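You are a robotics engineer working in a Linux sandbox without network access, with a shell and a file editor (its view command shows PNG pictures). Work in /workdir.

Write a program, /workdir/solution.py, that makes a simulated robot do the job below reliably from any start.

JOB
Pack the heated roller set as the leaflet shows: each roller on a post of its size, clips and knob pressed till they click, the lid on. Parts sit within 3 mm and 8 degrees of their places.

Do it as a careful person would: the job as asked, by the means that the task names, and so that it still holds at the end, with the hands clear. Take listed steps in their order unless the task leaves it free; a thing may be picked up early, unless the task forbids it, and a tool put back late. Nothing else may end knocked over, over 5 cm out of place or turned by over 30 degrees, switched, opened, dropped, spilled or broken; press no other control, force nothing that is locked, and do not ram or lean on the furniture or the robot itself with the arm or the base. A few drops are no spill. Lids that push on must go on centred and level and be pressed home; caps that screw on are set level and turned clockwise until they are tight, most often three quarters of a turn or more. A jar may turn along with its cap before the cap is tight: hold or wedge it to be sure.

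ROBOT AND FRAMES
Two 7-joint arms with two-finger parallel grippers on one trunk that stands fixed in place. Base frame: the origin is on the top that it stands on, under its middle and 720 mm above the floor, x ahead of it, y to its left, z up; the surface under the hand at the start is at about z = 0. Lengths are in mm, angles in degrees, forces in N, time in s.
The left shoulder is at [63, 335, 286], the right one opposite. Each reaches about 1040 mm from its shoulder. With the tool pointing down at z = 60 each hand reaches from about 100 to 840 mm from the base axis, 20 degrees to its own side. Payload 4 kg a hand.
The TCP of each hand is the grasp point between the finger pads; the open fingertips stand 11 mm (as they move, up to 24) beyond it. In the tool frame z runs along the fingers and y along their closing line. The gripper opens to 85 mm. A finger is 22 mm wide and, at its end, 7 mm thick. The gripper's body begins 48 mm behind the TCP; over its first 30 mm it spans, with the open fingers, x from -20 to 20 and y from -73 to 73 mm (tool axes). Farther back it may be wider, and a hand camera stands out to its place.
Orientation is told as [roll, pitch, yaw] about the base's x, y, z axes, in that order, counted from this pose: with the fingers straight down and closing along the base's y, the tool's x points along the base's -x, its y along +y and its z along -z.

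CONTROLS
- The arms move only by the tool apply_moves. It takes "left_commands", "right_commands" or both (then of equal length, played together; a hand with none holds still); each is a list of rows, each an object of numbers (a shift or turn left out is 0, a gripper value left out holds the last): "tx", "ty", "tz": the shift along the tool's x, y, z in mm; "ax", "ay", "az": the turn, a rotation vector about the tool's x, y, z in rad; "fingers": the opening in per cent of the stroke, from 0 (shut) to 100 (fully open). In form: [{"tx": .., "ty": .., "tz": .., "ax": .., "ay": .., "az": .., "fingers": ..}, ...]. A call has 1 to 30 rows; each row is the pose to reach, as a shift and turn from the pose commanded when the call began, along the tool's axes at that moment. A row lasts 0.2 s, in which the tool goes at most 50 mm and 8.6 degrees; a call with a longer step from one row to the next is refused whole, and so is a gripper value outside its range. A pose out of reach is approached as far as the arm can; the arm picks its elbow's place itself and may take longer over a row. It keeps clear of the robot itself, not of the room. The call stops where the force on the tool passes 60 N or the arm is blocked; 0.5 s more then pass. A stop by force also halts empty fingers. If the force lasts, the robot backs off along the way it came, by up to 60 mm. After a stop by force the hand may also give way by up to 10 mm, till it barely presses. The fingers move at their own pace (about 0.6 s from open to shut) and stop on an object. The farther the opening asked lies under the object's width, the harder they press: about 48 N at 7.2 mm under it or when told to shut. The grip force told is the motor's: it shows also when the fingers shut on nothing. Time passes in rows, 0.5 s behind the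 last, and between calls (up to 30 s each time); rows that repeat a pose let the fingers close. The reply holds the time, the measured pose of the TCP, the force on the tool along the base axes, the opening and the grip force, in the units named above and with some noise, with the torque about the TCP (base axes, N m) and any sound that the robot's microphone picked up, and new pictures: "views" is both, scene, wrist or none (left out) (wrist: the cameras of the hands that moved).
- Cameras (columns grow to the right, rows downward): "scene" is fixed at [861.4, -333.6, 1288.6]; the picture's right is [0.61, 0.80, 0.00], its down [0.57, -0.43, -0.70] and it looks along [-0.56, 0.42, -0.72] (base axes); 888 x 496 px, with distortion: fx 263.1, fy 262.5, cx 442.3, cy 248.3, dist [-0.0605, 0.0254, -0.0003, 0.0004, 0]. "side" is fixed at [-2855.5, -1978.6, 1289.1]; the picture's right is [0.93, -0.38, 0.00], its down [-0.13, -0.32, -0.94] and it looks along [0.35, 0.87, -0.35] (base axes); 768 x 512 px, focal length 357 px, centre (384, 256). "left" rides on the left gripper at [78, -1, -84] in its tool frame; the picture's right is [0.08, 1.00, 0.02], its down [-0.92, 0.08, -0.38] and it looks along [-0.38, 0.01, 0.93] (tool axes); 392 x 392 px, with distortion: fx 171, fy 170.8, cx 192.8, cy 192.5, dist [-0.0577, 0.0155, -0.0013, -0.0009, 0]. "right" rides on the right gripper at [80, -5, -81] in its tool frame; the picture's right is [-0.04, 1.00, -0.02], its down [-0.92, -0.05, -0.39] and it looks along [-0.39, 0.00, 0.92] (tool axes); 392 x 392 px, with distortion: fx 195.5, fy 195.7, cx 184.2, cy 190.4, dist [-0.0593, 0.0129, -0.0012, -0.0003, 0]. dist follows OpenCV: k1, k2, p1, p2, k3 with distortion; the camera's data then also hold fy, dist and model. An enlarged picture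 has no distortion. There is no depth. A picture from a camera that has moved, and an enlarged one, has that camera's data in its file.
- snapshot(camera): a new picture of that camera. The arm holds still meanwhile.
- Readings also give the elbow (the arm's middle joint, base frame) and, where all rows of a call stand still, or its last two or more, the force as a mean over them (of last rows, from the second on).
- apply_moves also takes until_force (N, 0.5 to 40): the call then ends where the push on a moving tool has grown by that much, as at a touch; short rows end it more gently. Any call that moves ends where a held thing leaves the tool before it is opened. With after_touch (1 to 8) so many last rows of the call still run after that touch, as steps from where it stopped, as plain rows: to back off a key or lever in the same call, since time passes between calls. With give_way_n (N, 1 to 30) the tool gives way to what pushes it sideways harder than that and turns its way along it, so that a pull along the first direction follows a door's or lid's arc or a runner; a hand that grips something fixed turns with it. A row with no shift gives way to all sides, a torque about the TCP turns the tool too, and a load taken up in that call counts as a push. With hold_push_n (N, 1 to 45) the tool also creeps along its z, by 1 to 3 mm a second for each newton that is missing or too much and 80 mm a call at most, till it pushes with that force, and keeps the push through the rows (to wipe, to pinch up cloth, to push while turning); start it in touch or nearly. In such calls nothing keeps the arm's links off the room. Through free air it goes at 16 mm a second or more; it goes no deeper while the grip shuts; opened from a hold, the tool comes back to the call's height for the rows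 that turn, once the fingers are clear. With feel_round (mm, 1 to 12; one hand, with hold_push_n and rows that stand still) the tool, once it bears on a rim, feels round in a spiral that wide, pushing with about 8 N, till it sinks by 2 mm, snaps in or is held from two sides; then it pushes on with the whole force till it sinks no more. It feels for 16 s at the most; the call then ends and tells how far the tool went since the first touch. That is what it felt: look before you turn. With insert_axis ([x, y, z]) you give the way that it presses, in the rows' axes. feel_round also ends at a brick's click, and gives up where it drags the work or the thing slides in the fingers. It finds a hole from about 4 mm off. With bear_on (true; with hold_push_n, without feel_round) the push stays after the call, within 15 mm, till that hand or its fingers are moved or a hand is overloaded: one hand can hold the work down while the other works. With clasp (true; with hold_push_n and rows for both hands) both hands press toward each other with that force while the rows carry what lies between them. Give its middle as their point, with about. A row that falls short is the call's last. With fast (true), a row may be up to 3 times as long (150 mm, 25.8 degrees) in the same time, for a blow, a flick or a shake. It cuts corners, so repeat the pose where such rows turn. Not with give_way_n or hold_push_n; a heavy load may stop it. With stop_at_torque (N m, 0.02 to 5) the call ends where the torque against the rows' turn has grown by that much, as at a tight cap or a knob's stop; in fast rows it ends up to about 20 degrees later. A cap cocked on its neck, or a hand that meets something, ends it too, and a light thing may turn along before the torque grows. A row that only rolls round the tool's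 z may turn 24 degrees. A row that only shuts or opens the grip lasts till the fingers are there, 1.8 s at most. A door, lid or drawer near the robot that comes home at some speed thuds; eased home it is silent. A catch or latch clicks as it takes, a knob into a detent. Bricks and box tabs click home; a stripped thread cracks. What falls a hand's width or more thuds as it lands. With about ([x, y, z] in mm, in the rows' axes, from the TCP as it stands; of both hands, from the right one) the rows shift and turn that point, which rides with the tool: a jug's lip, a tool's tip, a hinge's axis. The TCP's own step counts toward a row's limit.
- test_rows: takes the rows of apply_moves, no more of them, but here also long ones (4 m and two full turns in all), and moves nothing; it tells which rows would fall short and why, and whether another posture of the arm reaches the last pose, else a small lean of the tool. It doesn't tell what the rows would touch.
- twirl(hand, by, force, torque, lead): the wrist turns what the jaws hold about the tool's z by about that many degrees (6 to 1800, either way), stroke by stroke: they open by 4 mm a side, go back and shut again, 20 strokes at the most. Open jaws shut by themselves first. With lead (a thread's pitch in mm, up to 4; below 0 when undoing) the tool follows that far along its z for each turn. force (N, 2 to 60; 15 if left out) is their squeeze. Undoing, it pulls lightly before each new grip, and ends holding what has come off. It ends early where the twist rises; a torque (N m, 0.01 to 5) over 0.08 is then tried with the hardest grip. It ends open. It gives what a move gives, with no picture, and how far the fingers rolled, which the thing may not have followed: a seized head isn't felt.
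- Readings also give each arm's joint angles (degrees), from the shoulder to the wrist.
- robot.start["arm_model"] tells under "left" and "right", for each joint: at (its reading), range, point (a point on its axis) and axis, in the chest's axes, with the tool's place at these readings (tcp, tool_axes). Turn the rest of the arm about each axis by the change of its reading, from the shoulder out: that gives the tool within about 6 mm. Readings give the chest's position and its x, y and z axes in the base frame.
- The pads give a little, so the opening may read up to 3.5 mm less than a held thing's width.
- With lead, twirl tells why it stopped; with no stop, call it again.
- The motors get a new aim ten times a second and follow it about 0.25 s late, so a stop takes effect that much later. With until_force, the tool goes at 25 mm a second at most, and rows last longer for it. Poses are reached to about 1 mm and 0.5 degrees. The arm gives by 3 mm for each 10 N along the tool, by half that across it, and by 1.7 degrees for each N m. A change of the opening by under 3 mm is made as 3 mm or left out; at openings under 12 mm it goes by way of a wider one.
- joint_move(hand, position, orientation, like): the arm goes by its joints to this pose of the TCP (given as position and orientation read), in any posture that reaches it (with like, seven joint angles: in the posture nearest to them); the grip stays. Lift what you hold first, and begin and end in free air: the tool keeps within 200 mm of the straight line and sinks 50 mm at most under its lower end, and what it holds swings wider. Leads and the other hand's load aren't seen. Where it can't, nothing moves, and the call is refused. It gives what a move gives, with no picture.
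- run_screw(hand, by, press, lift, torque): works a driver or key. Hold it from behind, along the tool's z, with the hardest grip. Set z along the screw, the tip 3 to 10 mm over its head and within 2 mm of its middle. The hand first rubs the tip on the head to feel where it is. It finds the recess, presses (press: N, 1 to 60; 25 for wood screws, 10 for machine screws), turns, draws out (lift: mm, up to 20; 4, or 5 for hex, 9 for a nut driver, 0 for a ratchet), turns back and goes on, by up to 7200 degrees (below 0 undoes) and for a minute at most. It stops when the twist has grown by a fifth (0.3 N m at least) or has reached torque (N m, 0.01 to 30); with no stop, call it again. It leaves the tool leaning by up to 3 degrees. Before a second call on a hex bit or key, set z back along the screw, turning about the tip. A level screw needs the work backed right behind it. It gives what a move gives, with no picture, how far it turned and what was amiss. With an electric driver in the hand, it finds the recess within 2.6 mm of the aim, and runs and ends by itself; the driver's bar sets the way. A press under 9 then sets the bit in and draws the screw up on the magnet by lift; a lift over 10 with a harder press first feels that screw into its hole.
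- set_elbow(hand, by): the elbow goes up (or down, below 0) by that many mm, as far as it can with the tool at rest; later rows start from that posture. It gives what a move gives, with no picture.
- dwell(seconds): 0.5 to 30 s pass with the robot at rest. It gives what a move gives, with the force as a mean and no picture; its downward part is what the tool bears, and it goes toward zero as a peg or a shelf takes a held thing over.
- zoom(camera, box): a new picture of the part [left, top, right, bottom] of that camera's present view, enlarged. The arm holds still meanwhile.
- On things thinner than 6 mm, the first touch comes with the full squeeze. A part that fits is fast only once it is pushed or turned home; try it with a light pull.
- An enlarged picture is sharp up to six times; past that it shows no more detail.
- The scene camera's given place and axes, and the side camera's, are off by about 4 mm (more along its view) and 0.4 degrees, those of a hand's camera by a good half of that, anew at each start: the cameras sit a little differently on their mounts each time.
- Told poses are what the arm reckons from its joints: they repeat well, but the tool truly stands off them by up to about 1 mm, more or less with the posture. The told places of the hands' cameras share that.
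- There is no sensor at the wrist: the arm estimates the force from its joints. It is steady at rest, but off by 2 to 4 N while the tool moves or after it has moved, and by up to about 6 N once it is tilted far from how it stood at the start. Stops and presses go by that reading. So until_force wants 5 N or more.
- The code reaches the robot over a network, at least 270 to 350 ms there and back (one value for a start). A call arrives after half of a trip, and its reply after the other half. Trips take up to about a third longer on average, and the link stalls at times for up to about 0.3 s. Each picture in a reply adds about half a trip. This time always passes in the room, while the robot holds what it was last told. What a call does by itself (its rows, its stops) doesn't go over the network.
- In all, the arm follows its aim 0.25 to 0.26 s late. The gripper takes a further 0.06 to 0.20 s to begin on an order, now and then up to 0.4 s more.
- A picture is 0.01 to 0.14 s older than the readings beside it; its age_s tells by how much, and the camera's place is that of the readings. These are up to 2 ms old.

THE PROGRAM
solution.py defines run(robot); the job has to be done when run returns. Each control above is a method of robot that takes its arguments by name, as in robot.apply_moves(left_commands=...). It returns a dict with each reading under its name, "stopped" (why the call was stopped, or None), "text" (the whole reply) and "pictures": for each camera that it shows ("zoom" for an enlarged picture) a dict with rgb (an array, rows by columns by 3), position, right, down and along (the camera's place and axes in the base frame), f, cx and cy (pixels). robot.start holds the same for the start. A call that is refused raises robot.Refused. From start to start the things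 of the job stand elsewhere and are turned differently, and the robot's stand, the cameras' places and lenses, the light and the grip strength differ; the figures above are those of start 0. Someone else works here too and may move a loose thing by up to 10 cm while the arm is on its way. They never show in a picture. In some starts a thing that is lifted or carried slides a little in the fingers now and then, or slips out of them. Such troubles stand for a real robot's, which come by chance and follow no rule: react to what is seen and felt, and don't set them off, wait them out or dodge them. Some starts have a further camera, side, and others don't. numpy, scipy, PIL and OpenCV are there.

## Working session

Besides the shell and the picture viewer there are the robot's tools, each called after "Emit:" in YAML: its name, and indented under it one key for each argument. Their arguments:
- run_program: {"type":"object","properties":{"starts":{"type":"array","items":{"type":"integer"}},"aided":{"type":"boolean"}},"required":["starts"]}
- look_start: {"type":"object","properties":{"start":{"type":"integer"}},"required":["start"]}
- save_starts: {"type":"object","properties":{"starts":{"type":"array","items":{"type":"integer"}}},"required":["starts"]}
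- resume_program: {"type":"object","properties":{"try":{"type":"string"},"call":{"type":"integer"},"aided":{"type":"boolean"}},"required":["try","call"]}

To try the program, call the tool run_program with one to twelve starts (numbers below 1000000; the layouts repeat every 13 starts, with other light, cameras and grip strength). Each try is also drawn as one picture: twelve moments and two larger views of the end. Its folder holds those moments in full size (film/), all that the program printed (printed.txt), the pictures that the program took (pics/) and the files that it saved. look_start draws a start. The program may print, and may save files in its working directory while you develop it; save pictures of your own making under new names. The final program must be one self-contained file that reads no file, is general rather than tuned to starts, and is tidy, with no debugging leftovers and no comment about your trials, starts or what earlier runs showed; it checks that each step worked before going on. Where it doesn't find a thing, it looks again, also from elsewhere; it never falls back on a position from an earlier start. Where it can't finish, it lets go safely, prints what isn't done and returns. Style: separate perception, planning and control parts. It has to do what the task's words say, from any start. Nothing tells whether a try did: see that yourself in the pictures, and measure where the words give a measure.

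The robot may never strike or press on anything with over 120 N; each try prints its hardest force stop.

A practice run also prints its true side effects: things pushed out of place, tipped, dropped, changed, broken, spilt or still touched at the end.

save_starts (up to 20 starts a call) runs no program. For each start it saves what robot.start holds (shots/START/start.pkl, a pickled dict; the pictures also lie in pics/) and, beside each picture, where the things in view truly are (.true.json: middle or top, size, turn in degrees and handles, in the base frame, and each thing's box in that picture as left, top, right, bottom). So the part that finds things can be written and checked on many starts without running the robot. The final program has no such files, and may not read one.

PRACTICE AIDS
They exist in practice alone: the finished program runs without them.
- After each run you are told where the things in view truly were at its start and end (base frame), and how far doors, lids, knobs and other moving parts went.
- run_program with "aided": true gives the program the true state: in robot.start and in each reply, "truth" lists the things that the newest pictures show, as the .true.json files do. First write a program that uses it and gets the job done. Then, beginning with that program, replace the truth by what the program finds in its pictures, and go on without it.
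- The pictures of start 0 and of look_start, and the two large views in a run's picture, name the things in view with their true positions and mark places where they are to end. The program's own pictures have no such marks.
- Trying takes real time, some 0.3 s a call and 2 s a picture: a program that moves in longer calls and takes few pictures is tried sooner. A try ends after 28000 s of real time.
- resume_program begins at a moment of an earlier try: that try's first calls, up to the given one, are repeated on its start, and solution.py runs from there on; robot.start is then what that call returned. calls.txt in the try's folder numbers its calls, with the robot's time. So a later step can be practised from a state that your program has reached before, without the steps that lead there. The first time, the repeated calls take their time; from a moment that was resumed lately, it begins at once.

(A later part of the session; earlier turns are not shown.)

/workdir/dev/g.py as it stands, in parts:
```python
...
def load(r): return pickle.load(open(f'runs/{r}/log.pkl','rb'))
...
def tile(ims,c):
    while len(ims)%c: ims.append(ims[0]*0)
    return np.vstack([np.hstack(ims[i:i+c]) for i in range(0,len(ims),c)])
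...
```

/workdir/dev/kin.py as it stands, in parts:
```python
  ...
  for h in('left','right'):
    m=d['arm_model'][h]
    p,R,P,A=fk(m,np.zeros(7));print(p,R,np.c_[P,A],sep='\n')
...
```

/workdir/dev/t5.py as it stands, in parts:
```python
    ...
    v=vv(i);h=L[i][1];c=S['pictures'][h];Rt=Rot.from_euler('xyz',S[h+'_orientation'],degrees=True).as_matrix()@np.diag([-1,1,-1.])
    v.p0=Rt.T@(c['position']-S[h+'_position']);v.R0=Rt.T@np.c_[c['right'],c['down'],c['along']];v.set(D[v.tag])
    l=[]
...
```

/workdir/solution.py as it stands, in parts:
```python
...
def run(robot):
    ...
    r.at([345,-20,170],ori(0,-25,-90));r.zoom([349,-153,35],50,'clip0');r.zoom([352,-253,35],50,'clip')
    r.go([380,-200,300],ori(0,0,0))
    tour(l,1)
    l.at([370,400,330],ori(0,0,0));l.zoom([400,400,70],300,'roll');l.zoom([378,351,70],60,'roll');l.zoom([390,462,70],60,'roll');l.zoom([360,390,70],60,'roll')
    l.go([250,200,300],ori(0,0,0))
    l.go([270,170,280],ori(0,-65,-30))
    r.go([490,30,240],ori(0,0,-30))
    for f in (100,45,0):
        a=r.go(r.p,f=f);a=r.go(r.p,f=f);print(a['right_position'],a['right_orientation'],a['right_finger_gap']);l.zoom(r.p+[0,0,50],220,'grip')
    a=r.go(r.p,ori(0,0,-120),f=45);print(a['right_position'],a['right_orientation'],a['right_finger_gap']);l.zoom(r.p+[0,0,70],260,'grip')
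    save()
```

```bash
mkdir -p /workdir/dev/src && cd /workdir/dev/src && cat > 1_models.py <<'EOF'
"""Packs the heated roller set: rollers by size, clips, knob, then the lid.

The file has four parts: models (the shapes of the kit and of the hand), perception (pictures to
poses), planning (grasps that are in reach and clear of the rest) and control (the moves, each one
checked). Lengths are in mm, angles in degrees and forces in N.
"""
from dataclasses import dataclass, field, replace
from itertools import product

import cv2
import numpy as np
from scipy.ndimage import gaussian_filter1d, map_coordinates
from scipy.spatial.transform import Rotation

# ======================================================================================
# Models
# ======================================================================================

X, Y, Z = np.eye(3)


def turn(axis, degrees):
    return Rotation.from_rotvec(np.asarray(axis, float) * np.radians(degrees)).as_matrix()


def unit(v):
    return v / np.maximum(np.linalg.norm(v, axis=-1, keepdims=True), 1e-9)


def angle_between(a, b):
    return np.degrees(np.arccos(np.clip(unit(a) @ unit(b), -1, 1)))


def wrap(degrees, period=360):
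    return (degrees + period / 2) % period - period / 2


def heading(v):
    return np.degrees(np.arctan2(v[1], v[0]))


def steps(reach, step):
    return np.arange(-int(reach / step), int(reach / step) + 1) * float(step)


def lattice(xs=(0,), ys=(0,), zs=(0,)):
    return np.stack(np.meshgrid(xs, ys, zs, indexing="ij"), -1).reshape(-1, 3).astype(float)


@dataclass(frozen=True, eq=False)
class Pose:
    """A place t, a rotation R and a scale s."""
    t: np.ndarray = field(default_factory=lambda: np.zeros(3))
    R: np.ndarray = field(default_factory=lambda: np.eye(3))
    s: float = 1.0

    def __call__(self, points):
        return self.s * np.asarray(points, float) @ self.R.T + self.t

    def __matmul__(self, other):
        return Pose(self(other.t), self.R @ other.R, self.s * other.s)

    @property
    def inverse(self):
        return Pose(-self.R.T @ self.t / self.s, self.R.T, 1 / self.s)

    @property
    def yaw(self):
        return heading(self.R[:, 1]) - 90

    @property
    def tilt(self):
        return angle_between(self.R[:, 2], Z)

    def shifted(self, by):
        return Pose(self.t + by, self.R, self.s)

    def nudged(self, d, axes):
        """Changed by a shift d[:3] and a turn d[3:6] along the given axes, and by d[6] in scale."""
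        return Pose(self.t + axes @ d[:3], turn(axes @ d[3:6], 1) @ self.R, self.s * (1 + sum(d[6:])))


def lathe(profile, sides=48):
    """The corners of a round body with the given (radius, height) profile."""
    a = np.linspace(0, 2 * np.pi, sides, endpoint=False)
    return np.vstack([np.c_[r * np.cos(a), r * np.sin(a), np.full(sides, z)] for r, z in profile])


def extrusion(profile, half_length):
    """The corners of a prism along y with the given (x, z) profile."""
    return np.array([(x, y, z) for x, z in profile for y in (-half_length, half_length)], float)


def rounded_box(half, radius):
    a = np.radians(np.arange(-90, 91, 22.5))
    ball = lathe(zip(radius * np.cos(a), radius * np.sin(a)), 16)
    return np.vstack([ball[(ball * s >= -1e-9).all(1)] + s * (np.array(half) - radius)
                      for s in lattice((-1, 1), (-1, 1), (-1, 1))])


@dataclass(frozen=True, eq=False)
class Kind:
    """A part of the kit. Its frame is at the middle of what is seen of it, z up, y along it."""
    name: str
    colour: str
    pieces: list            # convex bodies that make its outline in a picture
    half: tuple             # half its footprint as it stands
    foot: float             # heights of its ends
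    top: float
    width: float            # what the fingers shut on
    depths: tuple           # how far under its top the fingertips go, the best first
    round: bool = True
    bore: float = 0.0
    snaps: bool = False     # has to be pressed till it clicks


def roller(name, colour, radius, bore):
    return Kind(name, colour, [lathe([(radius, -30), (radius, 30)])], (radius, radius), -30, 30,
                2 * radius, (24, 15), bore=bore)


def clip_pieces():
    wing = [(3.3, 2.5), (5.8, 2.5), (8.55, 16.4), (6.1, 16.4)]
    teeth = [(2.4, -1.5), (6.4, -1.5), (6.4, -12), (5.2, -16.5), (3.6, -16.5), (2.4, -13)]
    hinge = [(x, z) for x in (-6.2, 6.2) for z in (-1.5, 2.2)]
    halves = [extrusion(wing, 11), extrusion(teeth, 14)]
    return halves + [p * (-1, 1, 1) for p in halves] + [extrusion(hinge, 13.9)]


JUMBO = roller("jumbo roller", "pink", 19, 12.4)
LARGE = roller("large roller", "teal", 15, 9.4)
SMALL = roller("small roller", "yellow", 11.5, 6.6)
CLIP = Kind("clip", "white", clip_pieces(), (8.5, 14), -16.5, 16.5, 22, (11.5,), round=False, snaps=True)
KNOB = Kind("knob", "yellow", [lathe([(14.2, -8), (14.2, 6), (13.6, 7.4), (12.2, 8)])], (14.2, 14.2),
            -8, 8, 28.4, (12,), snaps=True)
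LID = Kind("lid", "purple", [rounded_box((7.5, 27.5, 11), 3)], (75, 115), -80, 11, 15, (18,), round=False)
LEAFLET_ORDER = (JUMBO, LARGE, SMALL, CLIP, KNOB, LID)
LID_ROOF = -11          # the clear cover's top, from the middle of the handle

# The base. Its frame is at the middle of the hot plate, x away from the clip rail, z up.
PLATE_HALF = (68.0, 107.8)
RIM_HEIGHT, RIM_WIDTH = 4.6, 3.0
BODY_X, BODY_Y, BODY_HEIGHT = (-127, 82), (-129, 129), 35.6
POST_HEIGHT = 49.4
RAIL_X, RAIL_HEIGHT, BLOCK_HEIGHT = -103.0, 19.6, 23.6
SLOTS_Y, SLOT_HALF = (97, 53, 9, -35), 15.0
PIN, PIN_PROFILE = np.array([-103.0, -98.0, 0.0]), [(3, -0.4), (3, 9.4), (2.35, 10.4)]
POST_ROWS = {JUMBO: 45.0, LARGE: -5.0, SMALL: -49.0}
SEATS = {kind: [Pose(np.array([x, y, -kind.foot])) for y in (-84, -28, 28, 84)]
         for kind, x in POST_ROWS.items()}
SEATS[CLIP] = [Pose(np.array([RAIL_X, y, RAIL_HEIGHT + 1.5])) for y in SLOTS_Y]
SEATS[KNOB] = [Pose(PIN - KNOB.foot * Z)]
SEATS[LID] = [Pose((-0.4 - LID.foot) * Z)]

# The hand, in the tool frame.
STROKE = 85.2
PAD_HALF_WIDTH = 11.0
TOOL_DOWN = np.diag([-1.0, 1.0, -1.0])


def fingertip(gap):
    """How far beyond the TCP the fingertips stand at this opening."""
    return np.sqrt(57.5 ** 2 - (gap / 2 - 5.5) ** 2) - 33.0


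def hand_boxes(gap):
    """The hand as boxes, each given by its x, y and z ranges; the pads come first."""
    y, tip, w = gap / 2, fingertip(gap), PAD_HALF_WIDTH
    finger = [((-w, w), (y, y + 7), (tip - 37, tip)),
              ((-8, 8), (y + 7, y + 13), (tip - 37, tip - 6)),
              ((-18, 18), (y - 1, y + 16), (tip - 60, tip - 37)),
              ((-14, 14), (y + 16, y + 34), (tip - 60, tip - 43)),
              ((-20, 20), (10, 48 + y * 0.6), (-95, tip - 60)),
              ((-20, 20), (40, 63 + y * 0.25), (-95, tip - 75))]
    boxes = [(bx, (side * by[0], side * by[1]), bz) for bx, by, bz in finger for side in (1, -1)]
    return boxes + [((-20, 20), (-42, 42), (-95, -48)),        # palm
                    ((-56, 45), (-45, 45), (-160, -82)),       # body
                    ((62, 100), (-20, 20), (-115, -76))]       # camera
EOF
cat > 2_see.py <<'EOF'


# ======================================================================================
# Perception
# ======================================================================================

def camera_pose(picture):
    u, _, vt = np.linalg.svd(np.c_[picture["right"], picture["down"], picture["along"]])
    return Pose(np.array(picture["position"], float), u @ vt)


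@dataclass
class Mount:
    """A hand camera's place on the tool as told, and the correction that calibration finds."""
    told: Pose
    fix: Pose = field(default_factory=Pose)


def ramp(values, low, high):
    return np.clip((values - low) / (high - low), 0, 1)


class View:
    """A picture of a hand camera with its geometry."""

    def __init__(self, picture, mount, gap):
        self.rgb = np.asarray(picture["rgb"], np.float32)
        self.size = np.array(self.rgb.shape[1::-1])
        self.focal = np.array([picture["f"], picture.get("fy", picture["f"])], float)
        self.centre = np.array([picture["cx"], picture["cy"]]) - 0.5
        self.dist = np.array(picture.get("dist", np.zeros(5)), float)
        self.told, self.mount, self.gap = camera_pose(picture), mount, gap
        self.tool = self.told @ mount.told.inverse
        self._tints = None

    @property
    def camera(self):
        return self.told @ self.mount.fix

    def project(self, points):
        camera = self.camera
        q = (np.asarray(points, float) - camera.t) @ camera.R
        depth = np.maximum(q[..., 2], 1.0)
        x, y = q[..., 0] / depth, q[..., 1] / depth
        k1, k2, p1, p2, k3 = self.dist
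        r = np.minimum(x * x + y * y, 4.0)
        g = 1 + r * (k1 + r * (k2 + r * k3))
        bent = [x * g + 2 * p1 * x * y + p2 * (r + 2 * x * x), y * g + p1 * (r + 2 * y * y) + 2 * p2 * x * y]
        return np.stack(bent, -1) * self.focal + self.centre

    def on_level(self, pixels, z):
        """Where the rays of these pixels meet the level z."""
        flat = ((np.asarray(pixels, float) - self.centre) / self.focal).reshape(-1, 1, 2)
        flat = cv2.undistortPoints(flat, np.eye(3), self.dist).reshape(-1, 2)
        camera = self.camera
        rays = np.c_[flat, np.ones(len(flat))] @ camera.R.T
        return camera.t + rays * ((z - camera.t[2]) / np.minimum(rays[:, 2:], -0.05))

    def mm_per_pixel(self, point):
        return self.camera.inverse(point)[2] / self.focal[0]

    def shows(self, pixels, margin=0):
        return ((pixels >= margin) & (pixels <= self.size - 1 - margin)).all(-1)

    def lookup(self, image, points, outside=0.0):
        pixels = self.project(points)
        at = np.clip(np.rint(pixels), 0, self.size - 1).astype(int)
        return np.where(self.shows(pixels), image[at[..., 1], at[..., 0]], outside)

    def cover(self, pieces, grow=0):
        """The mask of the pixels that these convex bodies cover."""
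        mask = np.zeros(self.rgb.shape[:2], np.uint8)
        for piece in pieces:
            corners = np.clip(self.project(piece), -4000, 4000)
            cv2.fillConvexPoly(mask, cv2.convexHull(np.rint(corners * 8).astype(np.int32)), 1, shift=3)
        return cv2.dilate(mask, np.ones((2 * grow + 1,) * 2, np.uint8)) > 0

    def hand_cover(self, grow=2):
        return self.cover([self.tool(lattice(*box)) for box in hand_boxes(self.gap)[:-2]], grow)

    def tints(self):
        """Log brightness, magenta against green and red against blue, all relative to the greys."""
        if self._tints is None:
            r, g, b = np.moveaxis(np.log(cv2.GaussianBlur(self.rgb, (0, 0), 0.7) + 12), 2, 0)
            maps = [(r + g + b) / 3, (r + b) / 2 - g, r - b]
            grey = (maps[0] > 4.1) & (maps[0] < 5.5) & (abs(maps[1]) < 0.17) & (abs(maps[2]) < 0.25)
            grey &= ~self.hand_cover()
            if grey.mean() < 0.02:
                grey[:] = True
            self._tints = [m - np.median(m[grey]) for m in maps]
        return self._tints

    def likeness(self, colour):
        """How much each pixel looks like that colour, from 0 to 1."""
        light, magenta, warm = self.tints()
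        if colour == "pink":
            return ramp(magenta, 0.06, 0.14) * ramp(light, -0.5, -0.25)
        if colour == "purple":
            return ramp(magenta, 0.08, 0.2) * ramp(light, 0.1, -0.2)
        if colour == "teal":
            return ramp(warm, -0.2, -0.45)
        if colour == "yellow":
            return ramp(warm, 0.15, 0.4) * ramp(magenta, -0.05, -0.14)
        return ramp(light, 0.1, 0.3) * ramp(np.hypot(magenta, warm / 2), 0.2, 0.14)


# ---- model edges: each is a pair of arrays, points and the directions of the edge at them ----

def join(edges):
    edges = list(edges)
    return np.vstack([e[0] for e in edges]), np.vstack([e[1] for e in edges])


def line_edge(a, b, spacing=4.0):
    a, b = np.array(a, float), np.array(b, float)
    n = max(2, int(np.linalg.norm(b - a) / spacing))
    return a + (b - a) * (np.arange(n)[:, None] + 0.5) / n, np.tile(unit(b - a), (n, 1))


def circle_edge(centre, radius, n=32):
    spokes = lathe([(1, 0)], n)
    return np.array(centre) + radius * spokes, np.cross(Z, spokes)


def outline(view, pieces, n=120):
    """The silhouette of a union of convex bodies. It runs clockwise in the picture."""
    hulls = []
    for piece in pieces:
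        pixels = view.project(piece).astype(np.float32)
        order = cv2.convexHull(pixels, returnPoints=False).ravel()
        hulls.append((piece[order], pixels[order]))
    spacing = max(cv2.arcLength(cv2.convexHull(np.vstack([h[1] for h in hulls])), True) / n, 1e-3)
    edges = []
    for corners, pixels in hulls:
        run = np.r_[0, np.cumsum(np.linalg.norm(np.roll(pixels, -1, 0) - pixels, axis=1))]
        at = np.arange(spacing / 2, run[-1], spacing)
        i = np.searchsorted(run, at) - 1
        sides = (np.roll(corners, -1, 0) - corners)[i]
        points = corners[i] + sides * ((at - run[i]) / (run[i + 1] - run[i]))[:, None]
        free, seen = np.ones(len(points), bool), view.project(points)
        for _, other in hulls:
            if other is not pixels:
                along, off = unit(np.roll(other, -1, 0) - other), seen[:, None] - other
                free &= (along[:, 0] * off[..., 1] - along[:, 1] * off[..., 0] < -0.2).any(1)
        edges.append((points[free], unit(sides[free])))
    return join(edges)


def unhidden(view, edges, hidden):
    free = ~view.lookup(hidden, edges[0], True).astype(bool)
    return edges[0][free], edges[1][free]


def part_edges(view, kind, pose):
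    """A part's silhouette and, of a roller, the two circles of the end that faces the camera."""
    edges = [outline(view, [pose(p) for p in kind.pieces])]
    height = pose.inverse(view.camera.t)[2]
    if kind.bore and abs(height) > kind.top + 15:
        for radius in (kind.bore, kind.half[0]):
            points, ways = circle_edge(np.sign(height) * kind.top * Z, radius, 40)
            edges.append((pose(points), ways @ pose.R.T))
    return join(edges)


def base_edges(view, pose):
    """Where bare metal meets the purple body: round the plate, on the rail and on the pin."""
    eye, (a, b) = pose.inverse(view.camera.t), PLATE_HALF
    edges = []
    for side in (1, -1):
        z = RIM_HEIGHT * (side * eye[0] > a)
        edges.append(line_edge((side * a, 3 - b, z), (side * a, b - 3, z)))
        z = RIM_HEIGHT * (side * eye[1] > b)
        edges.append(line_edge((3 - a, side * b, z), (a - 3, side * b, z)))
    near = np.sign(eye[0] - RAIL_X)
    for y in SLOTS_Y:
        x = RAIL_X - near * 1.6
        edges.append(line_edge((x, y - 10, RAIL_HEIGHT), (x, y + 10, RAIL_HEIGHT), 2))
    points, ways = join(edges)
    return join([(pose(points), ways @ pose.R.T), outline(view, [pose(lathe(PIN_PROFILE, 24) + PIN)], 20)])


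def post_pieces(pose):
    return [pose(lathe([(kind.bore, 0), (kind.bore, POST_HEIGHT)], 12) + seat.t * (1, 1, 0))
            for kind in POST_ROWS for seat in SEATS[kind]]


def finger_edges(view):
    """The edges of the pads that the hand's own camera sees against the background."""
    y, tip, w = view.gap / 2, fingertip(view.gap), PAD_HALF_WIDTH
    points, ways = join(edge for side in (1, -1) for edge in (
        line_edge((w - 3, side * y, tip), (3 - w, side * y, tip), 1.5),
        line_edge((-w, side * y, tip - 3), (-w, side * y, tip - 24), 1.5),
        line_edge((w, side * (y + 2), tip), (w, side * (y + 6), tip), 0.7)))
    return view.tool(points), ways @ view.tool.R.T


# ---- fitting models to pictures ----

def match_edges(view, edges, reach):
    """Looks for the picture's edge within reach (pixels) across each model edge.

    Gives the points that found one, how far off it is (pixels), and the gradient of that
    distance for a shift of the point.
    """
    points, ways = edges
    pixels = view.project(points)
    along = unit(view.project(points + 0.1 * ways) - pixels)
    across = along[:, ::-1] * (-1, 1)
    offsets = steps(reach + 2, 0.25)
    grid = (pixels[:, None, None] + offsets[:, None, None] * across[:, None, None]
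            + np.array([-1.0, 0.0, 1.0])[:, None] * along[:, None, None])
    profile = np.stack([map_coordinates(view.rgb[..., c], [grid[..., 1], grid[..., 0]], order=1,
                                        mode="nearest").mean(2) for c in range(3)], -1)
    slope = 4 * np.linalg.norm(gaussian_filter1d(profile, 2.5, axis=1, order=1), axis=2)
    before, peak, after = slope[:, 7:-9], slope[:, 8:-8], slope[:, 9:-7]
    offsets = offsets[8:-8]
    merit = np.where((peak >= before) & (peak > after), peak, 0) * np.exp(-0.5 * (offsets / reach) ** 2)
    at = np.arange(len(points)), merit.argmax(1)
    miss = offsets[at[1]] + 0.125 * (before[at] - after[at]) / (before[at] - 2 * peak[at] + after[at] - 1e-9)
    found = (merit[at] > 0) & (peak[at] > 4.5) & view.shows(pixels, 3)
    gradient = np.stack([((view.project(points + 0.01 * e) - pixels) * across).sum(1) * 100 for e in (X, Y, Z)], 1)
    return points[found], miss[found], gradient[found]


def motion_terms(points, gradient, origin, axes):
    """How the misses change with a shift along, and a turn about, the axes, and with the scale."""
    arms = points - origin
    return np.c_[gradient @ axes, np.radians(np.cross(arms, gradient) @ axes), (arms * gradient).sum(1)]


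def solve_robustly(terms, miss, leeway, so_far, reach):
    """The step that best explains the misses, heedless of outliers; leeway is each unknown's prior spread."""
    stiffness = (0.6 / np.maximum(leeway, 1e-6)) ** 2
    step = np.zeros(len(stiffness))
    for spread in np.geomspace(reach / 1.5, max(0.45, reach / 6), 10):
        weight = 1 / (1 + ((miss - terms @ step) / spread) ** 2) ** 2
        step = np.linalg.solve(terms.T @ (terms * weight[:, None]) + np.diag(stiffness),
                               terms.T @ (weight * miss) - stiffness * so_far)
    return step


def agreement(view, edges, tolerance=1.0):
    """The share of the model's edges that the picture bears out."""
    if len(edges[0]) < 12:
        return 0.0
    return float((abs(match_edges(view, edges, 1.5 + tolerance)[1]) < tolerance).sum() / len(edges[0]))


def fit_pose(views, edges_of, pose, leeway, reaches=(4, 3, 2, 1.5), axes=np.eye(3)):
    """Draws a pose onto the edges in the views. Gives it with the share of edges that agree."""
    leeway, so_far = np.r_[leeway, 0.0], np.zeros(7)
    for reach in reaches:
        points, miss, gradient = map(np.concatenate, zip(*(match_edges(v, edges_of(v, pose), reach) for v in views)))
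        step = solve_robustly(motion_terms(points, gradient, pose.t, axes), miss, leeway, so_far, reach)
        pose, so_far = pose.nudged(step, axes), so_far + step
    return pose, np.mean([agreement(v, edges_of(v, pose), max(0.8, 0.3 / v.mm_per_pixel(pose.t))) for v in views])


def best_match(view, image, probes_of, poses, shifts):
    """Of all these poses under all these shifts, the one whose weighted probes score highest."""
    best = (-np.inf, None)
    for pose in poses:
        points, weights = probes_of(pose)
        scores = view.lookup(image, points + shifts[:, None]) @ weights
        if scores.max() > best[0]:
            best = (scores.max(), pose.shifted(shifts[scores.argmax()]))
    return best[1], best[0]


def blobs(mask, least):
    """The pixels of each patch of the mask with at least so many, the largest first."""
    count, labels, stats, _ = cv2.connectedComponentsWithStats(mask.astype(np.uint8))
    order = sorted(range(1, count), key=lambda i: -stats[i, cv2.CC_STAT_AREA])
    return [np.argwhere(labels == i)[:, ::-1] for i in order if stats[i, cv2.CC_STAT_AREA] >= least]


# ---- the base and the cameras' calibration ----

def visible_base_edges(pose, others=()):
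    """A function that gives the base's edges less what posts, hand and the other bodies hide."""
    masks = {}

    def edges_of(view, at):
        if view not in masks:
            masks[view] = view.cover(post_pieces(pose) + list(others), 2) | view.hand_cover()
        return unhidden(view, base_edges(view, at), masks[view])
    return edges_of


def fit_base(view, guess, others=(), slack=2.0):
    """The base near where it is thought to be (within slack), and how well it fits."""
    widest = max(2.0, 1.5 * slack / view.mm_per_pixel(guess.t))
    return fit_pose([view], visible_base_edges(guess, others), guess, slack * np.array([1, 1, 0.5, 0, 0, 0.2]),
                    np.geomspace(widest, 1.5, 4))


def find_base(view, level, scale=1.0, others=()):
    """Searches the whole picture for the base, whose plate lies at about that level."""
    grid = lattice(np.arange(-142, 100, 7), steps(143, 11))
    x, y = grid[:, 0], abs(grid[:, 1])
    frame = (x > BODY_X[0]) & (x < BODY_X[1]) & (y < BODY_Y[1]) & ((abs(x) > PLATE_HALF[0]) | (y > PLATE_HALF[1]))
    weights = np.where(frame, 1 / frame.sum(), -1 / (~frame).sum())
    purple = view.likeness("purple")

    def probes_of(pose):
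        return pose(grid), weights

    for pixels in blobs(purple > 0.5, 400)[:2]:
        middle = view.on_level(pixels, level).mean(0)
        poses = [Pose(middle, turn(Z, a), scale) for a in range(0, 360, 8)]
        pose, _ = best_match(view, purple, probes_of, poses, lattice(steps(96, 8), steps(64, 8)))
        for reach in (8, 2):
            poses = [Pose(view.on_level(view.project(pose.t), pose.t[2] + dz)[0], turn(Z, a) @ pose.R, scale)
                     for a in steps(0.75 * reach, reach / 4) for dz in steps(3 * reach, reach)]
            pose, score = best_match(view, purple, probes_of, poses, lattice(*[steps(reach, reach / 4)] * 2))
        for slack in (5.0, 3.0):
            pose, quality = fit_base(view, pose, others, slack)
        if score > 0.4 and quality > 0.55:
            return pose
    return None


def calibrate(views, base):
    """Corrects the camera's mount from views of the base from several sides and of its own fingers.

    Gives the base's pose and scale, and the share of edges that agree.
    """
    mount = views[0].mount
    leeway = np.array([10, 10, 10, 0, 0, 3, 0.02, 3, 3, 5, 0.4, 0.4, 0.4])
    so_far = np.zeros(len(leeway))
    for reach in (12, 9, 6, 4, 3, 2, 1.5):
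        edges_of, terms, misses = visible_base_edges(base), [], []
        for view in views:
            for edges, on_base in ((edges_of(view, base), 1), (finger_edges(view), 0)):
                points, miss, gradient = match_edges(view, edges, reach)
                terms.append(np.c_[on_base * motion_terms(points, gradient, base.t, np.eye(3)),
                                   -motion_terms(points, gradient, view.camera.t, view.camera.R)[:, :6]])
                misses.append(miss)
        step = solve_robustly(np.vstack(terms), np.concatenate(misses), leeway, so_far, reach)
        base, so_far = base.nudged(step[:7], np.eye(3)), so_far + step
        mount.fix = mount.fix.nudged(step[7:], mount.fix.R)
    return base, min(agreement(view, edges_of(view, base)) for view in views)
EOF
cd /workdir && cat > dev/t6.py <<'EOF'
import pickle,time,glob
exec(open('dev/src/1_models.py').read()+open('dev/src/2_see.py').read())
np.set_printoptions(precision=2,suppress=True,linewidth=200)
for s in range(20):
    d=pickle.load(open(f'shots/{s}/start.pkl','rb'));p=d['pictures']['right']
    tool=Pose(np.array(d['right_position']),Rotation.from_euler('xyz',d['right_orientation'],degrees=True).as_matrix()@TOOL_DOWN)
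    v=View(p,Mount(tool.inverse@camera_pose(p)),85.2);t=time.time()
    b=find_base(v,42)
    print(s,None if b is None else (b.t,round(b.yaw,2),fit_base(v,b)[1]),time.time()-t,v.mount.told.t)
EOF
python3 dev/t6.py
```

```text
0 (array([382.91, 164.9 ,  45.47]), np.float64(2.28), np.float64(0.9272727272727272)) 1.76025390625 [ 79.71  -4.56 -80.3 ]
1 (array([296.56, 153.2 ,  44.18]), np.float64(0.46), np.float64(0.9714285714285714)) 1.8371715545654297 [ 78.85   0.68 -83.04]
2 (array([303.85, 183.85,  41.35]), np.float64(7.18), np.float64(0.9137931034482759)) 1.8309547901153564 [ 74.4   2.8 -84. ]
3 (array([309.51, 179.73,  37.92]), np.float64(7.77), np.float64(0.954248366013072)) 1.7534615993499756 [ 75.4    2.37 -85.6 ]
4 (array([308.74, 173.22,  47.98]), np.float64(3.97), np.float64(0.9595375722543352)) 1.6843717098236084 [ 81.6   3.3 -85.5]
5 (array([371.24, 171.85,  44.65]), np.float64(4.43), np.float64(0.9636363636363636)) 1.6550204753875732 [ 76.5   6.1 -85.3]
6 (array([301.26, 149.19,  40.78]), np.float64(-0.37), np.float64(0.9502762430939227)) 1.7564518451690674 [ 78.3   4.8 -84.8]
7 (array([324.18, 170.33,  39.69]), np.float64(3.2), np.float64(0.9826589595375722)) 1.7171082496643066 [ 81.1   -3.44 -80.49]
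8 (array([362.15, 205.83,  36.14]), np.float64(8.31), np.float64(0.9230769230769231)) 1.711576223373413 [ 73.66  -5.3  -82.93]
9 (array([389.01, 126.79,  42.58]), np.float64(-2.58), np.float64(0.9520958083832335)) 1.7348544597625732 [ 76.6    0.63 -83.8 ]
10 (array([303.98, 145.87,  45.98]), np.float64(-0.52), np.float64(0.9510869565217391)) 1.7441809177398682 [ 81.9   3.2 -80.1]
11 (array([304.58, 132.29,  58.44]), np.float64(-1.58), np.float64(0.791907514450867)) 1.7347373962402344 [ 77.25   6.4  -83.73]
12 (array([303.44, 131.64,  44.56]), np.float64(-1.75), np.float64(0.8992805755395683)) 1.7518589496612549 [ 75.5   6.8 -80. ]
13 (array([382.48, 162.02,  46.16]), np.float64(2.04), np.float64(0.9101796407185628)) 1.8249061107635498 [ 80.1   2.  -80. ]
14 (array([296.01, 152.65,  42.36]), np.float64(0.62), np.float64(0.983957219251337)) 1.7664613723754883 [ 74.3   -0.43 -79.2 ]
15 (array([306.89, 181.16,  42.78]), np.float64(7.05), np.float64(0.9606741573033708)) 2.1646952629089355 [ 82.1  -0.7 -80.7]
16 (array([307.91, 182.71,  40.63]), np.float64(7.68), np.float64(0.9217877094972067)) 2.2157833576202393 [ 77.76   2.54 -79.53]
17 (array([310.83, 177.02,  42.63]), np.float64(4.02), np.float64(0.9294117647058824)) 2.1042425632476807 [ 74.7  -5.1 -79.4]
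18 (array([374.41, 170.48,  48.54]), np.float64(4.36), np.float64(0.963855421686747)) 2.1984975337982178 [ 81.79   3.34 -81.8 ]
19 (array([302.33, 149.04,  40.08]), np.float64(-0.52), np.float64(0.9617486338797814)) 2.1913516521453857 [ 75.6   2.5 -83.1]
```

```bash
cd /workdir/dev/src && cat > 5_arm.py <<'EOF'


# ======================================================================================
# Control
# ======================================================================================

class Setback(Exception):
    """A step did not work out; the job looks at the table again and goes on from what it sees."""


@dataclass(frozen=True, eq=False)
class Stance:
    """A tool pose with a level closing line: where the camera side heads, and how far the wrist leans that way."""
    t: np.ndarray
    head: float = 0.0
    lean: float = 0.0

    @property
    def pose(self):
        return Pose(self.t, turn(Z, self.head) @ turn(Y, self.lean) @ turn(X, 180))

    def shifted(self, by):
        return replace(self, t=self.t + by)

    def at_height(self, z):
        return self.shifted((z - self.t[2]) * Z)

    def toward(self, other, share):
        return Stance(self.t + share * (other.t - self.t), self.head + share * (other.head - self.head),
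                      self.lean + share * (other.lean - self.lean))


class Arm:
    """One arm with its gripper and its camera."""

    def __init__(self, robot, name):
        self.robot, self.name, self.reply = robot, name, robot.start
        self.side = 1 if name == "left" else -1
        chest = np.array(robot.start["chest position"])
        self.shoulder = chest + robot.start["arm_model"][name]["point"][1]
        self.lens = robot.start["pictures"].get(name) or robot.snapshot(camera=name)["pictures"][name]
        self.mount = Mount(self.pose.inverse @ camera_pose(self.lens))

    # ---- readings ----

    def reading(self, what):
        return np.array(self.reply[f"{self.name}_{what}"], float)

    @property
    def pose(self):
        turned = Rotation.from_euler("xyz", self.reading("orientation"), degrees=True).as_matrix()
        return Pose(self.reading("position"), turned @ TOOL_DOWN)

    @property
    def stance(self):
        pose = self.pose
        bearing = heading(pose.t - self.shoulder)
        head = bearing + wrap(pose.yaw + 180 - bearing)
        fingers = turn(Z, -head) @ pose.R[:, 2]
        return Stance(pose.t, head, np.degrees(np.arctan2(-fingers[0], -fingers[2])))

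    @property
    def gap(self):
        return float(self.reading("finger_gap"))

    # ---- pictures ----

    def snapshot(self):
        return View(self.robot.snapshot(camera=self.name)["pictures"][self.name], self.mount, self.gap)

    def zoom(self, points, margin=6.0):
        """An enlarged picture that holds these points with a margin (mm) round them."""
        camera = self.pose @ self.mount.told
        right, down, along = camera.R.T
        view = View({**self.lens, "position": camera.t, "right": right, "down": down, "along": along},
                    self.mount, self.gap)
        pixels, full = view.project(points), view.size.min()
        side = np.clip(np.ptp(pixels, axis=0).max() + 2 * margin / view.mm_per_pixel(points.mean(0)), full / 6, full)
        corner = np.clip((pixels.min(0) + pixels.max(0) - side) / 2, 0, view.size - side)
        reply = self.robot.zoom(camera=self.name, box=[float(v) for v in np.r_[corner, corner + side]])
        return View(reply["pictures"]["zoom"], self.mount, self.gap)

    # ---- moves ----

    def play(self, stances, gap=None, **options):
        """Runs through these stances, one a row."""
        back, rows = self.stance.pose.inverse if stances is None else self.pose.inverse, []
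        for stance in stances:
            step = back @ stance.pose
            values = np.r_[step.t, Rotation.from_matrix(step.R).as_rotvec()]
            rows.append(dict(zip(("tx", "ty", "tz", "ax", "ay", "az"), map(float, values))))
        return self.send(rows, gap, **options)

    def send(self, rows, gap=None, **options):
        if gap is not None:
            rows = [{**row, "fingers": float(np.clip(100 * gap / STROKE, 0, 100))} for row in rows]
        self.reply = self.robot.apply_moves(**{f"{self.name}_commands": rows}, **options)
        return self.reply["stopped"]

    def move(self, *waypoints, gap=None, pace=40.0):
        """Goes through free air by way of the waypoints, at most pace mm a row."""
        at, path = self.stance, []
        for goal in waypoints:
            turning = np.hypot(goal.head - at.head, goal.lean - at.lean)
            rows = int(max(np.linalg.norm(goal.t - at.t) / pace, turning / 7.5)) + 1
            path += [at.toward(goal, (i + 1) / rows) for i in range(rows)]
            at = goal
        for first in range(0, len(path), 30):
            leg = path[first:first + 30]
            stopped = self.play(leg, gap)
            if stopped:
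                raise Setback(stopped)
            if "out of reach" in self.reply["text"] or np.linalg.norm(self.pose.t - leg[-1].t) > 12:
                raise Setback(f"the {self.name} hand fell short of its aim")

    def grip(self, gap):
        self.send([{}], gap)

    def unfold(self, stance):
        """Goes to this stance by the joints, into the posture with the elbow up."""
        angles = Rotation.from_matrix(stance.pose.R @ TOOL_DOWN).as_euler("xyz", degrees=True)
        self.reply = self.robot.joint_move(hand=self.name, position=stance.t.tolist(), orientation=angles.tolist(),
                                           like=posture(self.shoulder, stance).tolist())
EOF
cat > 4_plan.py <<'EOF'


# ======================================================================================
# Planning
# ======================================================================================

UPPER_ARM, FOREARM, WRIST_TO_TCP = 420.8, 314.4, 309.5


def posture(shoulder, stance):
    """The joint angles that reach this stance with the elbow up; the elbow's is 0 if it is too far."""
    R, side = stance.pose.R, np.sign(shoulder[1])
    to_wrist = stance.t - WRIST_TO_TCP * R[:, 2] - shoulder
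    bend = np.arccos(np.clip((to_wrist @ to_wrist - UPPER_ARM ** 2 - FOREARM ** 2) / (2 * UPPER_ARM * FOREARM), -1, 1))
    lift = angle_between(to_wrist, Z) - heading((UPPER_ARM + FOREARM * np.cos(bend), FOREARM * np.sin(bend)))
    forearm = turn(Z, heading(to_wrist)) @ turn(Y, lift + np.degrees(bend))
    wrist = forearm.T @ R @ turn(Z, 180)
    return np.array([-side * heading(to_wrist), lift, 0, np.degrees(bend), side * heading(wrist[:, 2]),
                     angle_between(wrist[:, 2], Z), side * heading((-wrist[2, 0], wrist[2, 1]))])
EOF
cat > ../wrap.py <<'EOF'


# ---- development wrapper ----
import pickle as _pk, traceback as _tb, time as _time
np.set_printoptions(precision=2, suppress=True, linewidth=200)
_LOG = []
class _Proxy:
    def __init__(s, r): s.r = r; s.start = r.start; s.Refused = r.Refused; _LOG.append(('start', {}, _pack(r.start)))
    def __getattr__(s, n):
        def f(**kw):
            try: a = getattr(s.r, n)(**kw)
            except s.r.Refused as e:
                _LOG.append((n, kw, {'refused': str(e)})); print('REFUSED', n, e); raise
            _LOG.append((n, kw, _pack(a)))
            ex = [l for l in a['text'].split('\n') if not l.startswith(('left_', 'right_', 'chest', 'clock', 'left joints', 'right joints', 'taken')) and 'times; it has' not in l]
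            if ex: print('   #%d %.0fs' % (len(_LOG) - 1, a.get('clock', 0)), ' | '.join(ex)[:420])
            return a
        return f
def _pack(a):
    a = dict(a)
    a['pictures'] = {k: {**p, 'rgb': cv2.imencode('.png', p['rgb'])[1]} for k, p in a.get('pictures', {}).items() if k not in ('scene', 'side')}
    return a
_run = run
def run(robot):
    try: _run(_Proxy(robot))
    except Exception: print(_tb.format_exc())
    _pk.dump(_LOG, open('log.pkl', 'wb'))
EOF
cat > ../exp1.py <<'EOF'
def eye_at(arm,place,head):
    s=Stance(np.zeros(3),head);return s.shifted(np.array(place,float)-s.pose(arm.mount.told.t))
def run(robot):
    arms=[Arm(robot,'left'),Arm(robot,'right')]
    park=lambda a:Stance(np.array([330,a.side*480,300.]),0)
    for a in arms[::-1]:
        a.unfold(park(a));print(a.reading('joint angles'),posture(a.shoulder,park(a)))
    T=robot.start['truth']
    for a in arms:
        a.move(eye_at(a,[430,a.side*100+120,370],0));v=a.snapshot();base=find_base(v,42);print(base.t,base.yaw)
        views=[]
        for h in (-90*a.side,0,90*a.side):
            a.move(eye_at(a,base([-20,0,270])+turn(Z,h)@X*50,h));print(a.reading('joint angles'),posture(a.shoulder,a.stance))
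            views.append(a.zoom(np.vstack([base(lattice((-110,70),(-112,112))),a.pose(lattice((-11,11),(-50,50),(11,-13)))])))
        base,q=calibrate(views,base);print('CAL',a.name,base.t,base.yaw,base.s,q,a.mount.fix.t,Rotation.from_matrix(a.mount.fix.R).as_rotvec(degrees=True))
        a.move(eye_at(a,base([60,190,290]) if a.side>0 else base([30,-330,300]),0));a.snapshot();print(a.reading('joint angles'))
        if a.side<0:
            for t in T[-4:]: a.zoom(np.array(t['centre'])+(Z*35 if 'lid' in t['name'] else 0)+lattice((-15,15),(-28,28),(-15,15)))
        a.move(park(a));print(a.reading('joint angles'))
EOF
cd /workdir; cat dev/src/{1_models,2_see,4_plan,5_arm}.py dev/exp1.py dev/wrap.py > solution.py
```

```text
(no output)
```

Emit:
run_program:
  starts: [11,2,12]
  aided: true

```text
start 11: the program ran to its end; ended at 67 s after 28 calls; force stops 0; side effects: none; picture: runs/007_start11/film.png
truly, at the start (base frame, mm): jumbo heated roller middle [245.0, 410.0, 40.0], turned 116.0 degrees; jumbo heated roller middle [286.0, 317.0, 40.0], turned -67.0 degrees; jumbo heated roller middle [385.0, 406.0, 40.0], turned 71.0 degrees; jumbo heated roller middle [432.0, 424.0, 40.0], turned 80.0 degrees; large heated roller middle [236.0, 320.0, 40.0], turned 118.0 degrees; large heated roller middle [329.0, 419.0, 40.0], turned 40.0 degrees; large heated roller middle [362.0, 322.0, 40.0], turned -152.0 degrees; large heated roller middle [429.0, 322.0, 40.0], turned 5.0 degrees; small heated roller middle [229.0, 360.0, 40.0], turned 81.0 degrees; small heated roller middle [326.0, 353.0, 40.0], turned 139.0 degrees; small heated roller middle [361.0, 366.0, 40.0], turned 107.0 degrees; small heated roller middle [426.0,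 362.0, 40.0], turned -101.0 degrees; roller set lid middle [367.0, -277.0, 55.0], turned 87.0 degrees; butterfly clip middle [252.0, -176.0, 32.0], turned -92.0 degrees; butterfly clip middle [250.0, -225.0, 32.0], turned -92.0 degrees; butterfly clip middle [249.0, -274.0, 32.0], turned -93.0 degrees
truly, at the end (base frame, mm): jumbo heated roller middle [245.0, 410.0, 40.0], turned 116.0 degrees; jumbo heated roller middle [286.0, 317.0, 40.0], turned -67.0 degrees; jumbo heated roller middle [385.0, 406.0, 40.0], turned 71.0 degrees; jumbo heated roller middle [432.0, 424.0, 40.0], turned 80.0 degrees; large heated roller middle [236.0, 320.0, 40.0], turned 118.0 degrees; large heated roller middle [329.0, 419.0, 40.0], turned 40.0 degrees; large heated roller middle [362.0, 322.0, 40.0], turned -152.0 degrees; large heated roller middle [429.0, 322.0, 40.0], turned 5.0 degrees; small heated roller middle [229.0, 360.0, 40.0], turned 81.0 degrees; small heated roller middle [326.0, 353.0, 40.0], turned 139.0 degrees; small heated roller middle [361.0, 366.0, 40.0], turned 107.0 degrees; small heated roller middle [426.0, 362.0, 40.0], turned -101.0 degrees; roller set lid middle [367.0, -277.0, 55.0], turned 87.0 degrees; butterfly clip middle [252.0, -176.0, 32.0], turned -92.0 degrees; butterfly clip middle [250.0, -225.0, 32.0], turned -92.0 degrees; butterfly clip middle [249.0, -274.0, 32.0], turned -93.0 degrees
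[-16.8   1.   12.8 107.   -0.2  72.   29.8] [-28.79   0.64   0.   107.34   0.    72.02  28.79]
[-18.5   0.9  11.3 107.2  -0.4  71.8  29.7] [-28.15   0.99   0.   106.99  -0.    72.02  28.15]
[299.34 133.27  45.9 ] -1.580169957765392
[ 12.8   2.5 -24.4 119.3   1.1  58.7  52.5] [ 37.84   1.89   0.   119.63   0.09  58.54  52.41]
[ 19.5   0.9 -26.1 120.9   0.7  57.9 -46.1] [ 46.62   0.69   0.   121.01   0.43  57.96 -46.95]
[  27.4    7.1  -20.7  114.5    2.9   59.1 -139.6] [  47.09    6.54    0.    114.57    0.16   59.03 -137.37]
CAL left [301.94 132.13  47.01] -1.5142789774894112 0.996594597689514 0.9502762430939227 [ 0.14  0.31 -4.13] [ 0.34 -0.03 -0.11]
[  7.2  -7.2   5.3 124.1   0.4  63.2  -2.2]
[ -5.9   0.7  24.  107.2  -0.4  72.   29.8]
[302.51 132.13  48.91] -1.8417414786602535
[ 37.6  34.4 -44.   82.8  24.5  72.7   5.6] [64.21 27.76  0.   83.47  0.05 68.86 25.38]
[ 54.9  31.6 -20.2  79.   10.8  70.8 -76. ] [ 67.79  30.48   0.    78.66  -0.1   70.9  -67.96]
[  65.6   34.8    1.4   71.3   -0.8   74.3 -154.1] [  65.57   35.02    0.     70.91    0.13   74.34 -155.51]
CAL right [302.64 132.59  47.59] -1.6455209844343983 0.9956193939048246 0.945054945054945 [ 0.2  -1.52  2.28] [-0.08 -0.09 -0.1 ]
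[ 43.1  -7.5   5.7 122.2   0.8  65.1 -37.5]
[ 22.4   0.   52.4 108.   -0.1  71.9  30.1]

start 2: the program ran to its end; ended at 66 s after 28 calls; force stops 0; side effects: none; picture: runs/007_start2/film.png
truly, at the start (base frame, mm): jumbo heated roller middle [217.0, 439.0, 35.0], turned 169.0 degrees; jumbo heated roller middle [297.0, 357.0, 35.0], turned -168.0 degrees; jumbo heated roller middle [320.0, 465.0, 35.0], turned 168.0 degrees; jumbo heated roller middle [374.0, 475.0, 35.0], turned 32.0 degrees; large heated roller middle [218.0, 345.0, 35.0], turned -12.0 degrees; large heated roller middle [268.0, 440.0, 35.0], turned 163.0 degrees; large heated roller middle [353.0, 353.0, 35.0], turned 125.0 degrees; large heated roller middle [396.0, 345.0, 35.0], turned 154.0 degrees; small heated roller middle [200.0, 398.0, 35.0], turned 42.0 degrees; small heated roller middle [299.0, 413.0, 35.0], turned -164.0 degrees; small heated roller middle [335.0, 421.0, 35.0], turned -151.0 degrees; small heated roller middle [384.0, 407.0, 35.0], turned 143.0 degrees; roller set lid middle [428.0, -197.0, 51.0], turned 98.0 degrees; butterfly clip middle [278.0, -122.0, 22.0], turned 109.0 degrees; butterfly clip middle [309.0, -164.0, 26.0], turned 97.0 degrees; butterfly clip middle [300.0, -216.0, 22.0], turned 103.0 degrees
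truly, at the end (base frame, mm): jumbo heated roller middle [217.0, 439.0, 35.0], turned 169.0 degrees; jumbo heated roller middle [297.0, 357.0, 35.0], turned -168.0 degrees; jumbo heated roller middle [320.0, 465.0, 35.0], turned 168.0 degrees; jumbo heated roller middle [374.0, 475.0, 35.0], turned 32.0 degrees; large heated roller middle [218.0, 345.0, 35.0], turned -12.0 degrees; large heated roller middle [268.0, 440.0, 35.0], turned 163.0 degrees; large heated roller middle [353.0, 353.0, 35.0], turned 125.0 degrees; large heated roller middle [396.0, 345.0, 35.0], turned 154.0 degrees; small heated roller middle [200.0, 398.0, 35.0], turned 42.0 degrees; small heated roller middle [299.0, 413.0, 35.0], turned -164.0 degrees; small heated roller middle [335.0, 421.0, 35.0], turned -151.0 degrees; small heated roller middle [384.0, 407.0, 35.0], turned 143.0 degrees; roller set lid middle [428.0, -197.0, 51.0], turned 98.0 degrees; butterfly clip middle [278.0, -122.0, 22.0], turned 109.0 degrees; butterfly clip middle [309.0, -164.0, 26.0], turned 97.0 degrees; butterfly clip middle [300.0, -216.0, 22.0], turned 103.0 degrees
[-15.1   0.9  14.6 107.1  -0.3  72.   30. ] [-28.83   0.62   0.   107.36   0.    72.02  28.83]
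[-17.6   0.9  12.2 107.1  -0.4  71.9  29.8] [-28.2    0.95   0.   107.03  -0.    72.02  28.2 ]
[306.04 185.2   43.85] 6.946865427052344
[  9.3  -1.7 -17.4 124.5  -0.5  57.3  63.7] [ 28.84  -1.97   0.   124.82   0.1   57.2   61.2 ]
[ 11.9  -1.7 -25.  124.5  -1.1  57.  -36.6] [ 39.48  -1.68   0.   124.63  -0.    57.05 -39.78]
[  16.1    5.2  -22.7  117.9    2.2   57.5 -129.9] [  38.43    4.52    0.    118.15    0.     57.33 -128.43]
CAL left [307.88 184.44  41.82] 7.158678113659434 1.0014383556799702 0.9120879120879121 [ 0.31 -2.54 -0.05] [ 0.    0.03 -0.17]
[  1.4 -10.8  11.7 128.    2.4  62.3   8.9]
[ -5.2   0.6  23.9 107.2   0.   72.1  29.1]
[311.59 183.84  41.09] 7.037535932984056
[ 44.6  40.4 -39.4  71.8  25.   76.4   7.1] [65.54 34.94  0.   72.51  0.09 72.74 24.54]
[ 58.3  38.1 -17.9  68.8  10.9  74.6 -75.5] [ 68.32  37.12   0.    68.46  -0.39  74.57 -68.22]
[  68.    41.2    3.4   60.7   -2.1   78.  -155. ] [  66.92   41.58    0.     60.08   -0.     78.34 -156.92]
CAL right [308.41 184.4   39.61] 7.139182697409225 1.0115778956619847 0.8784530386740331 [-0.41  2.07  0.03] [-0.29  0.09  0.  ]
[ 17.4   4.7 -21.4 111.5   1.8  64.2 -39.7]
[-14.7   0.8  15.1 107.1  -0.1  71.9  29.7]

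start 12: the program ran to its end; ended at 66 s after 28 calls; force stops 0; side effects: none; picture: runs/007_start12/film.png
truly, at the start (base frame, mm): jumbo heated roller middle [235.0, 397.0, 37.0], turned -154.0 degrees; jumbo heated roller middle [310.0, 304.0, 37.0], turned 3.0 degrees; jumbo heated roller middle [365.0, 396.0, 37.0], turned -64.0 degrees; jumbo heated roller middle [417.0, 412.0, 37.0], turned -125.0 degrees; large heated roller middle [262.0, 318.0, 37.0], turned -162.0 degrees; large heated roller middle [302.0, 402.0, 37.0], turned -95.0 degrees; large heated roller middle [363.0, 304.0, 37.0], turned -150.0 degrees; large heated roller middle [440.0, 303.0, 37.0], turned -14.0 degrees; small heated roller middle [263.0, 361.0, 37.0], turned -71.0 degrees; small heated roller middle [315.0, 345.0, 37.0], turned 12.0 degrees; small heated roller middle [376.0, 344.0, 37.0], turned -165.0 degrees; small heated roller middle [413.0, 361.0, 37.0], turned 99.0 degrees; roller set lid middle [364.0, -265.0, 52.0], turned 88.0 degrees; butterfly clip middle [239.0, -156.0, 23.0], turned 78.0 degrees; butterfly clip middle [241.0, -203.0, 23.0], turned 94.0 degrees; butterfly clip middle [261.0, -268.0, 23.0], turned 93.0 degrees
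truly, at the end (base frame, mm): jumbo heated roller middle [235.0, 397.0, 37.0], turned -154.0 degrees; jumbo heated roller middle [310.0, 304.0, 37.0], turned 3.0 degrees; jumbo heated roller middle [365.0, 396.0, 37.0], turned -64.0 degrees; jumbo heated roller middle [417.0, 412.0, 37.0], turned -125.0 degrees; large heated roller middle [262.0, 318.0, 37.0], turned -162.0 degrees; large heated roller middle [302.0, 402.0, 37.0], turned -95.0 degrees; large heated roller middle [363.0, 304.0, 37.0], turned -150.0 degrees; large heated roller middle [440.0, 303.0, 37.0], turned -14.0 degrees; small heated roller middle [263.0, 361.0, 37.0], turned -71.0 degrees; small heated roller middle [315.0, 345.0, 37.0], turned 12.0 degrees; small heated roller middle [376.0, 344.0, 37.0], turned -165.0 degrees; small heated roller middle [413.0, 361.0, 37.0], turned 99.0 degrees; roller set lid middle [364.0, -265.0, 52.0], turned 88.0 degrees; butterfly clip middle [239.0, -156.0, 23.0], turned 78.0 degrees; butterfly clip middle [241.0, -203.0, 23.0], turned 94.0 degrees; butterfly clip middle [261.0, -268.0, 23.0], turned 93.0 degrees
[-19.4   1.2  10.2 106.7  -0.3  72.4  29.9] [-28.81   0.61   0.   107.35   0.    72.03  28.81]
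[-20.8   1.    8.8 107.   -0.2  71.9  29.5] [-28.2    0.91   0.   107.05  -0.    72.04  28.2 ]
[303.3  132.84  34.08] -1.594165002374936
[ 11.1   3.7 -28.  120.9   1.9  56.   49.7] [ 39.2    2.81   0.   121.34  -0.    55.85  50.7 ]
[ 20.7   4.1 -25.5 120.4   2.1  55.7 -47.5] [ 46.12   3.54   0.   120.55   0.09  55.85 -46.27]
[  29.2    8.2  -16.5  115.6    2.7   56.2 -136.8] [  44.76    7.98    0.    115.36   -0.26   56.44 -134.42]
CAL left [303.64 131.76  42.57] -2.012780925130059 1.002973468160625 0.9 [ 0.89  0.54 -0.89] [-0.09 -0.25  0.24]
[  7.2  -5.8   3.7 123.1   0.3  63.   -3.8]
[ -7.    0.7  22.6 107.3  -0.1  72.1  29.6]
[303.54 131.05  44.16] -1.7932047560771167
[ 36.7  35.1 -46.   82.7  25.8  73.2   5.4] [64.25 27.94  0.   83.36  0.14 68.98 26.1 ]
[ 52.9  32.1 -23.2  79.1  12.5  70.9 -77.2] [ 67.62  30.49   0.    78.83  -0.1   70.72 -67.89]
[  63.8   34.5   -1.3   72.     0.6   73.6 -155.2] [  65.25   34.59    0.     71.78   -0.     73.63 -155.45]
CAL right [303.74 131.55  42.77] -1.8535863659485727 1.0025541934716429 0.9222222222222223 [ 0.53 -0.4   0.75] [ 0.02 -0.13  0.08]
[ 32.2  -7.2  -3.2 121.4  -0.2  65.6 -35.2]
[  7.7   0.8  38.  107.2  -0.4  72.6  30.5]
```

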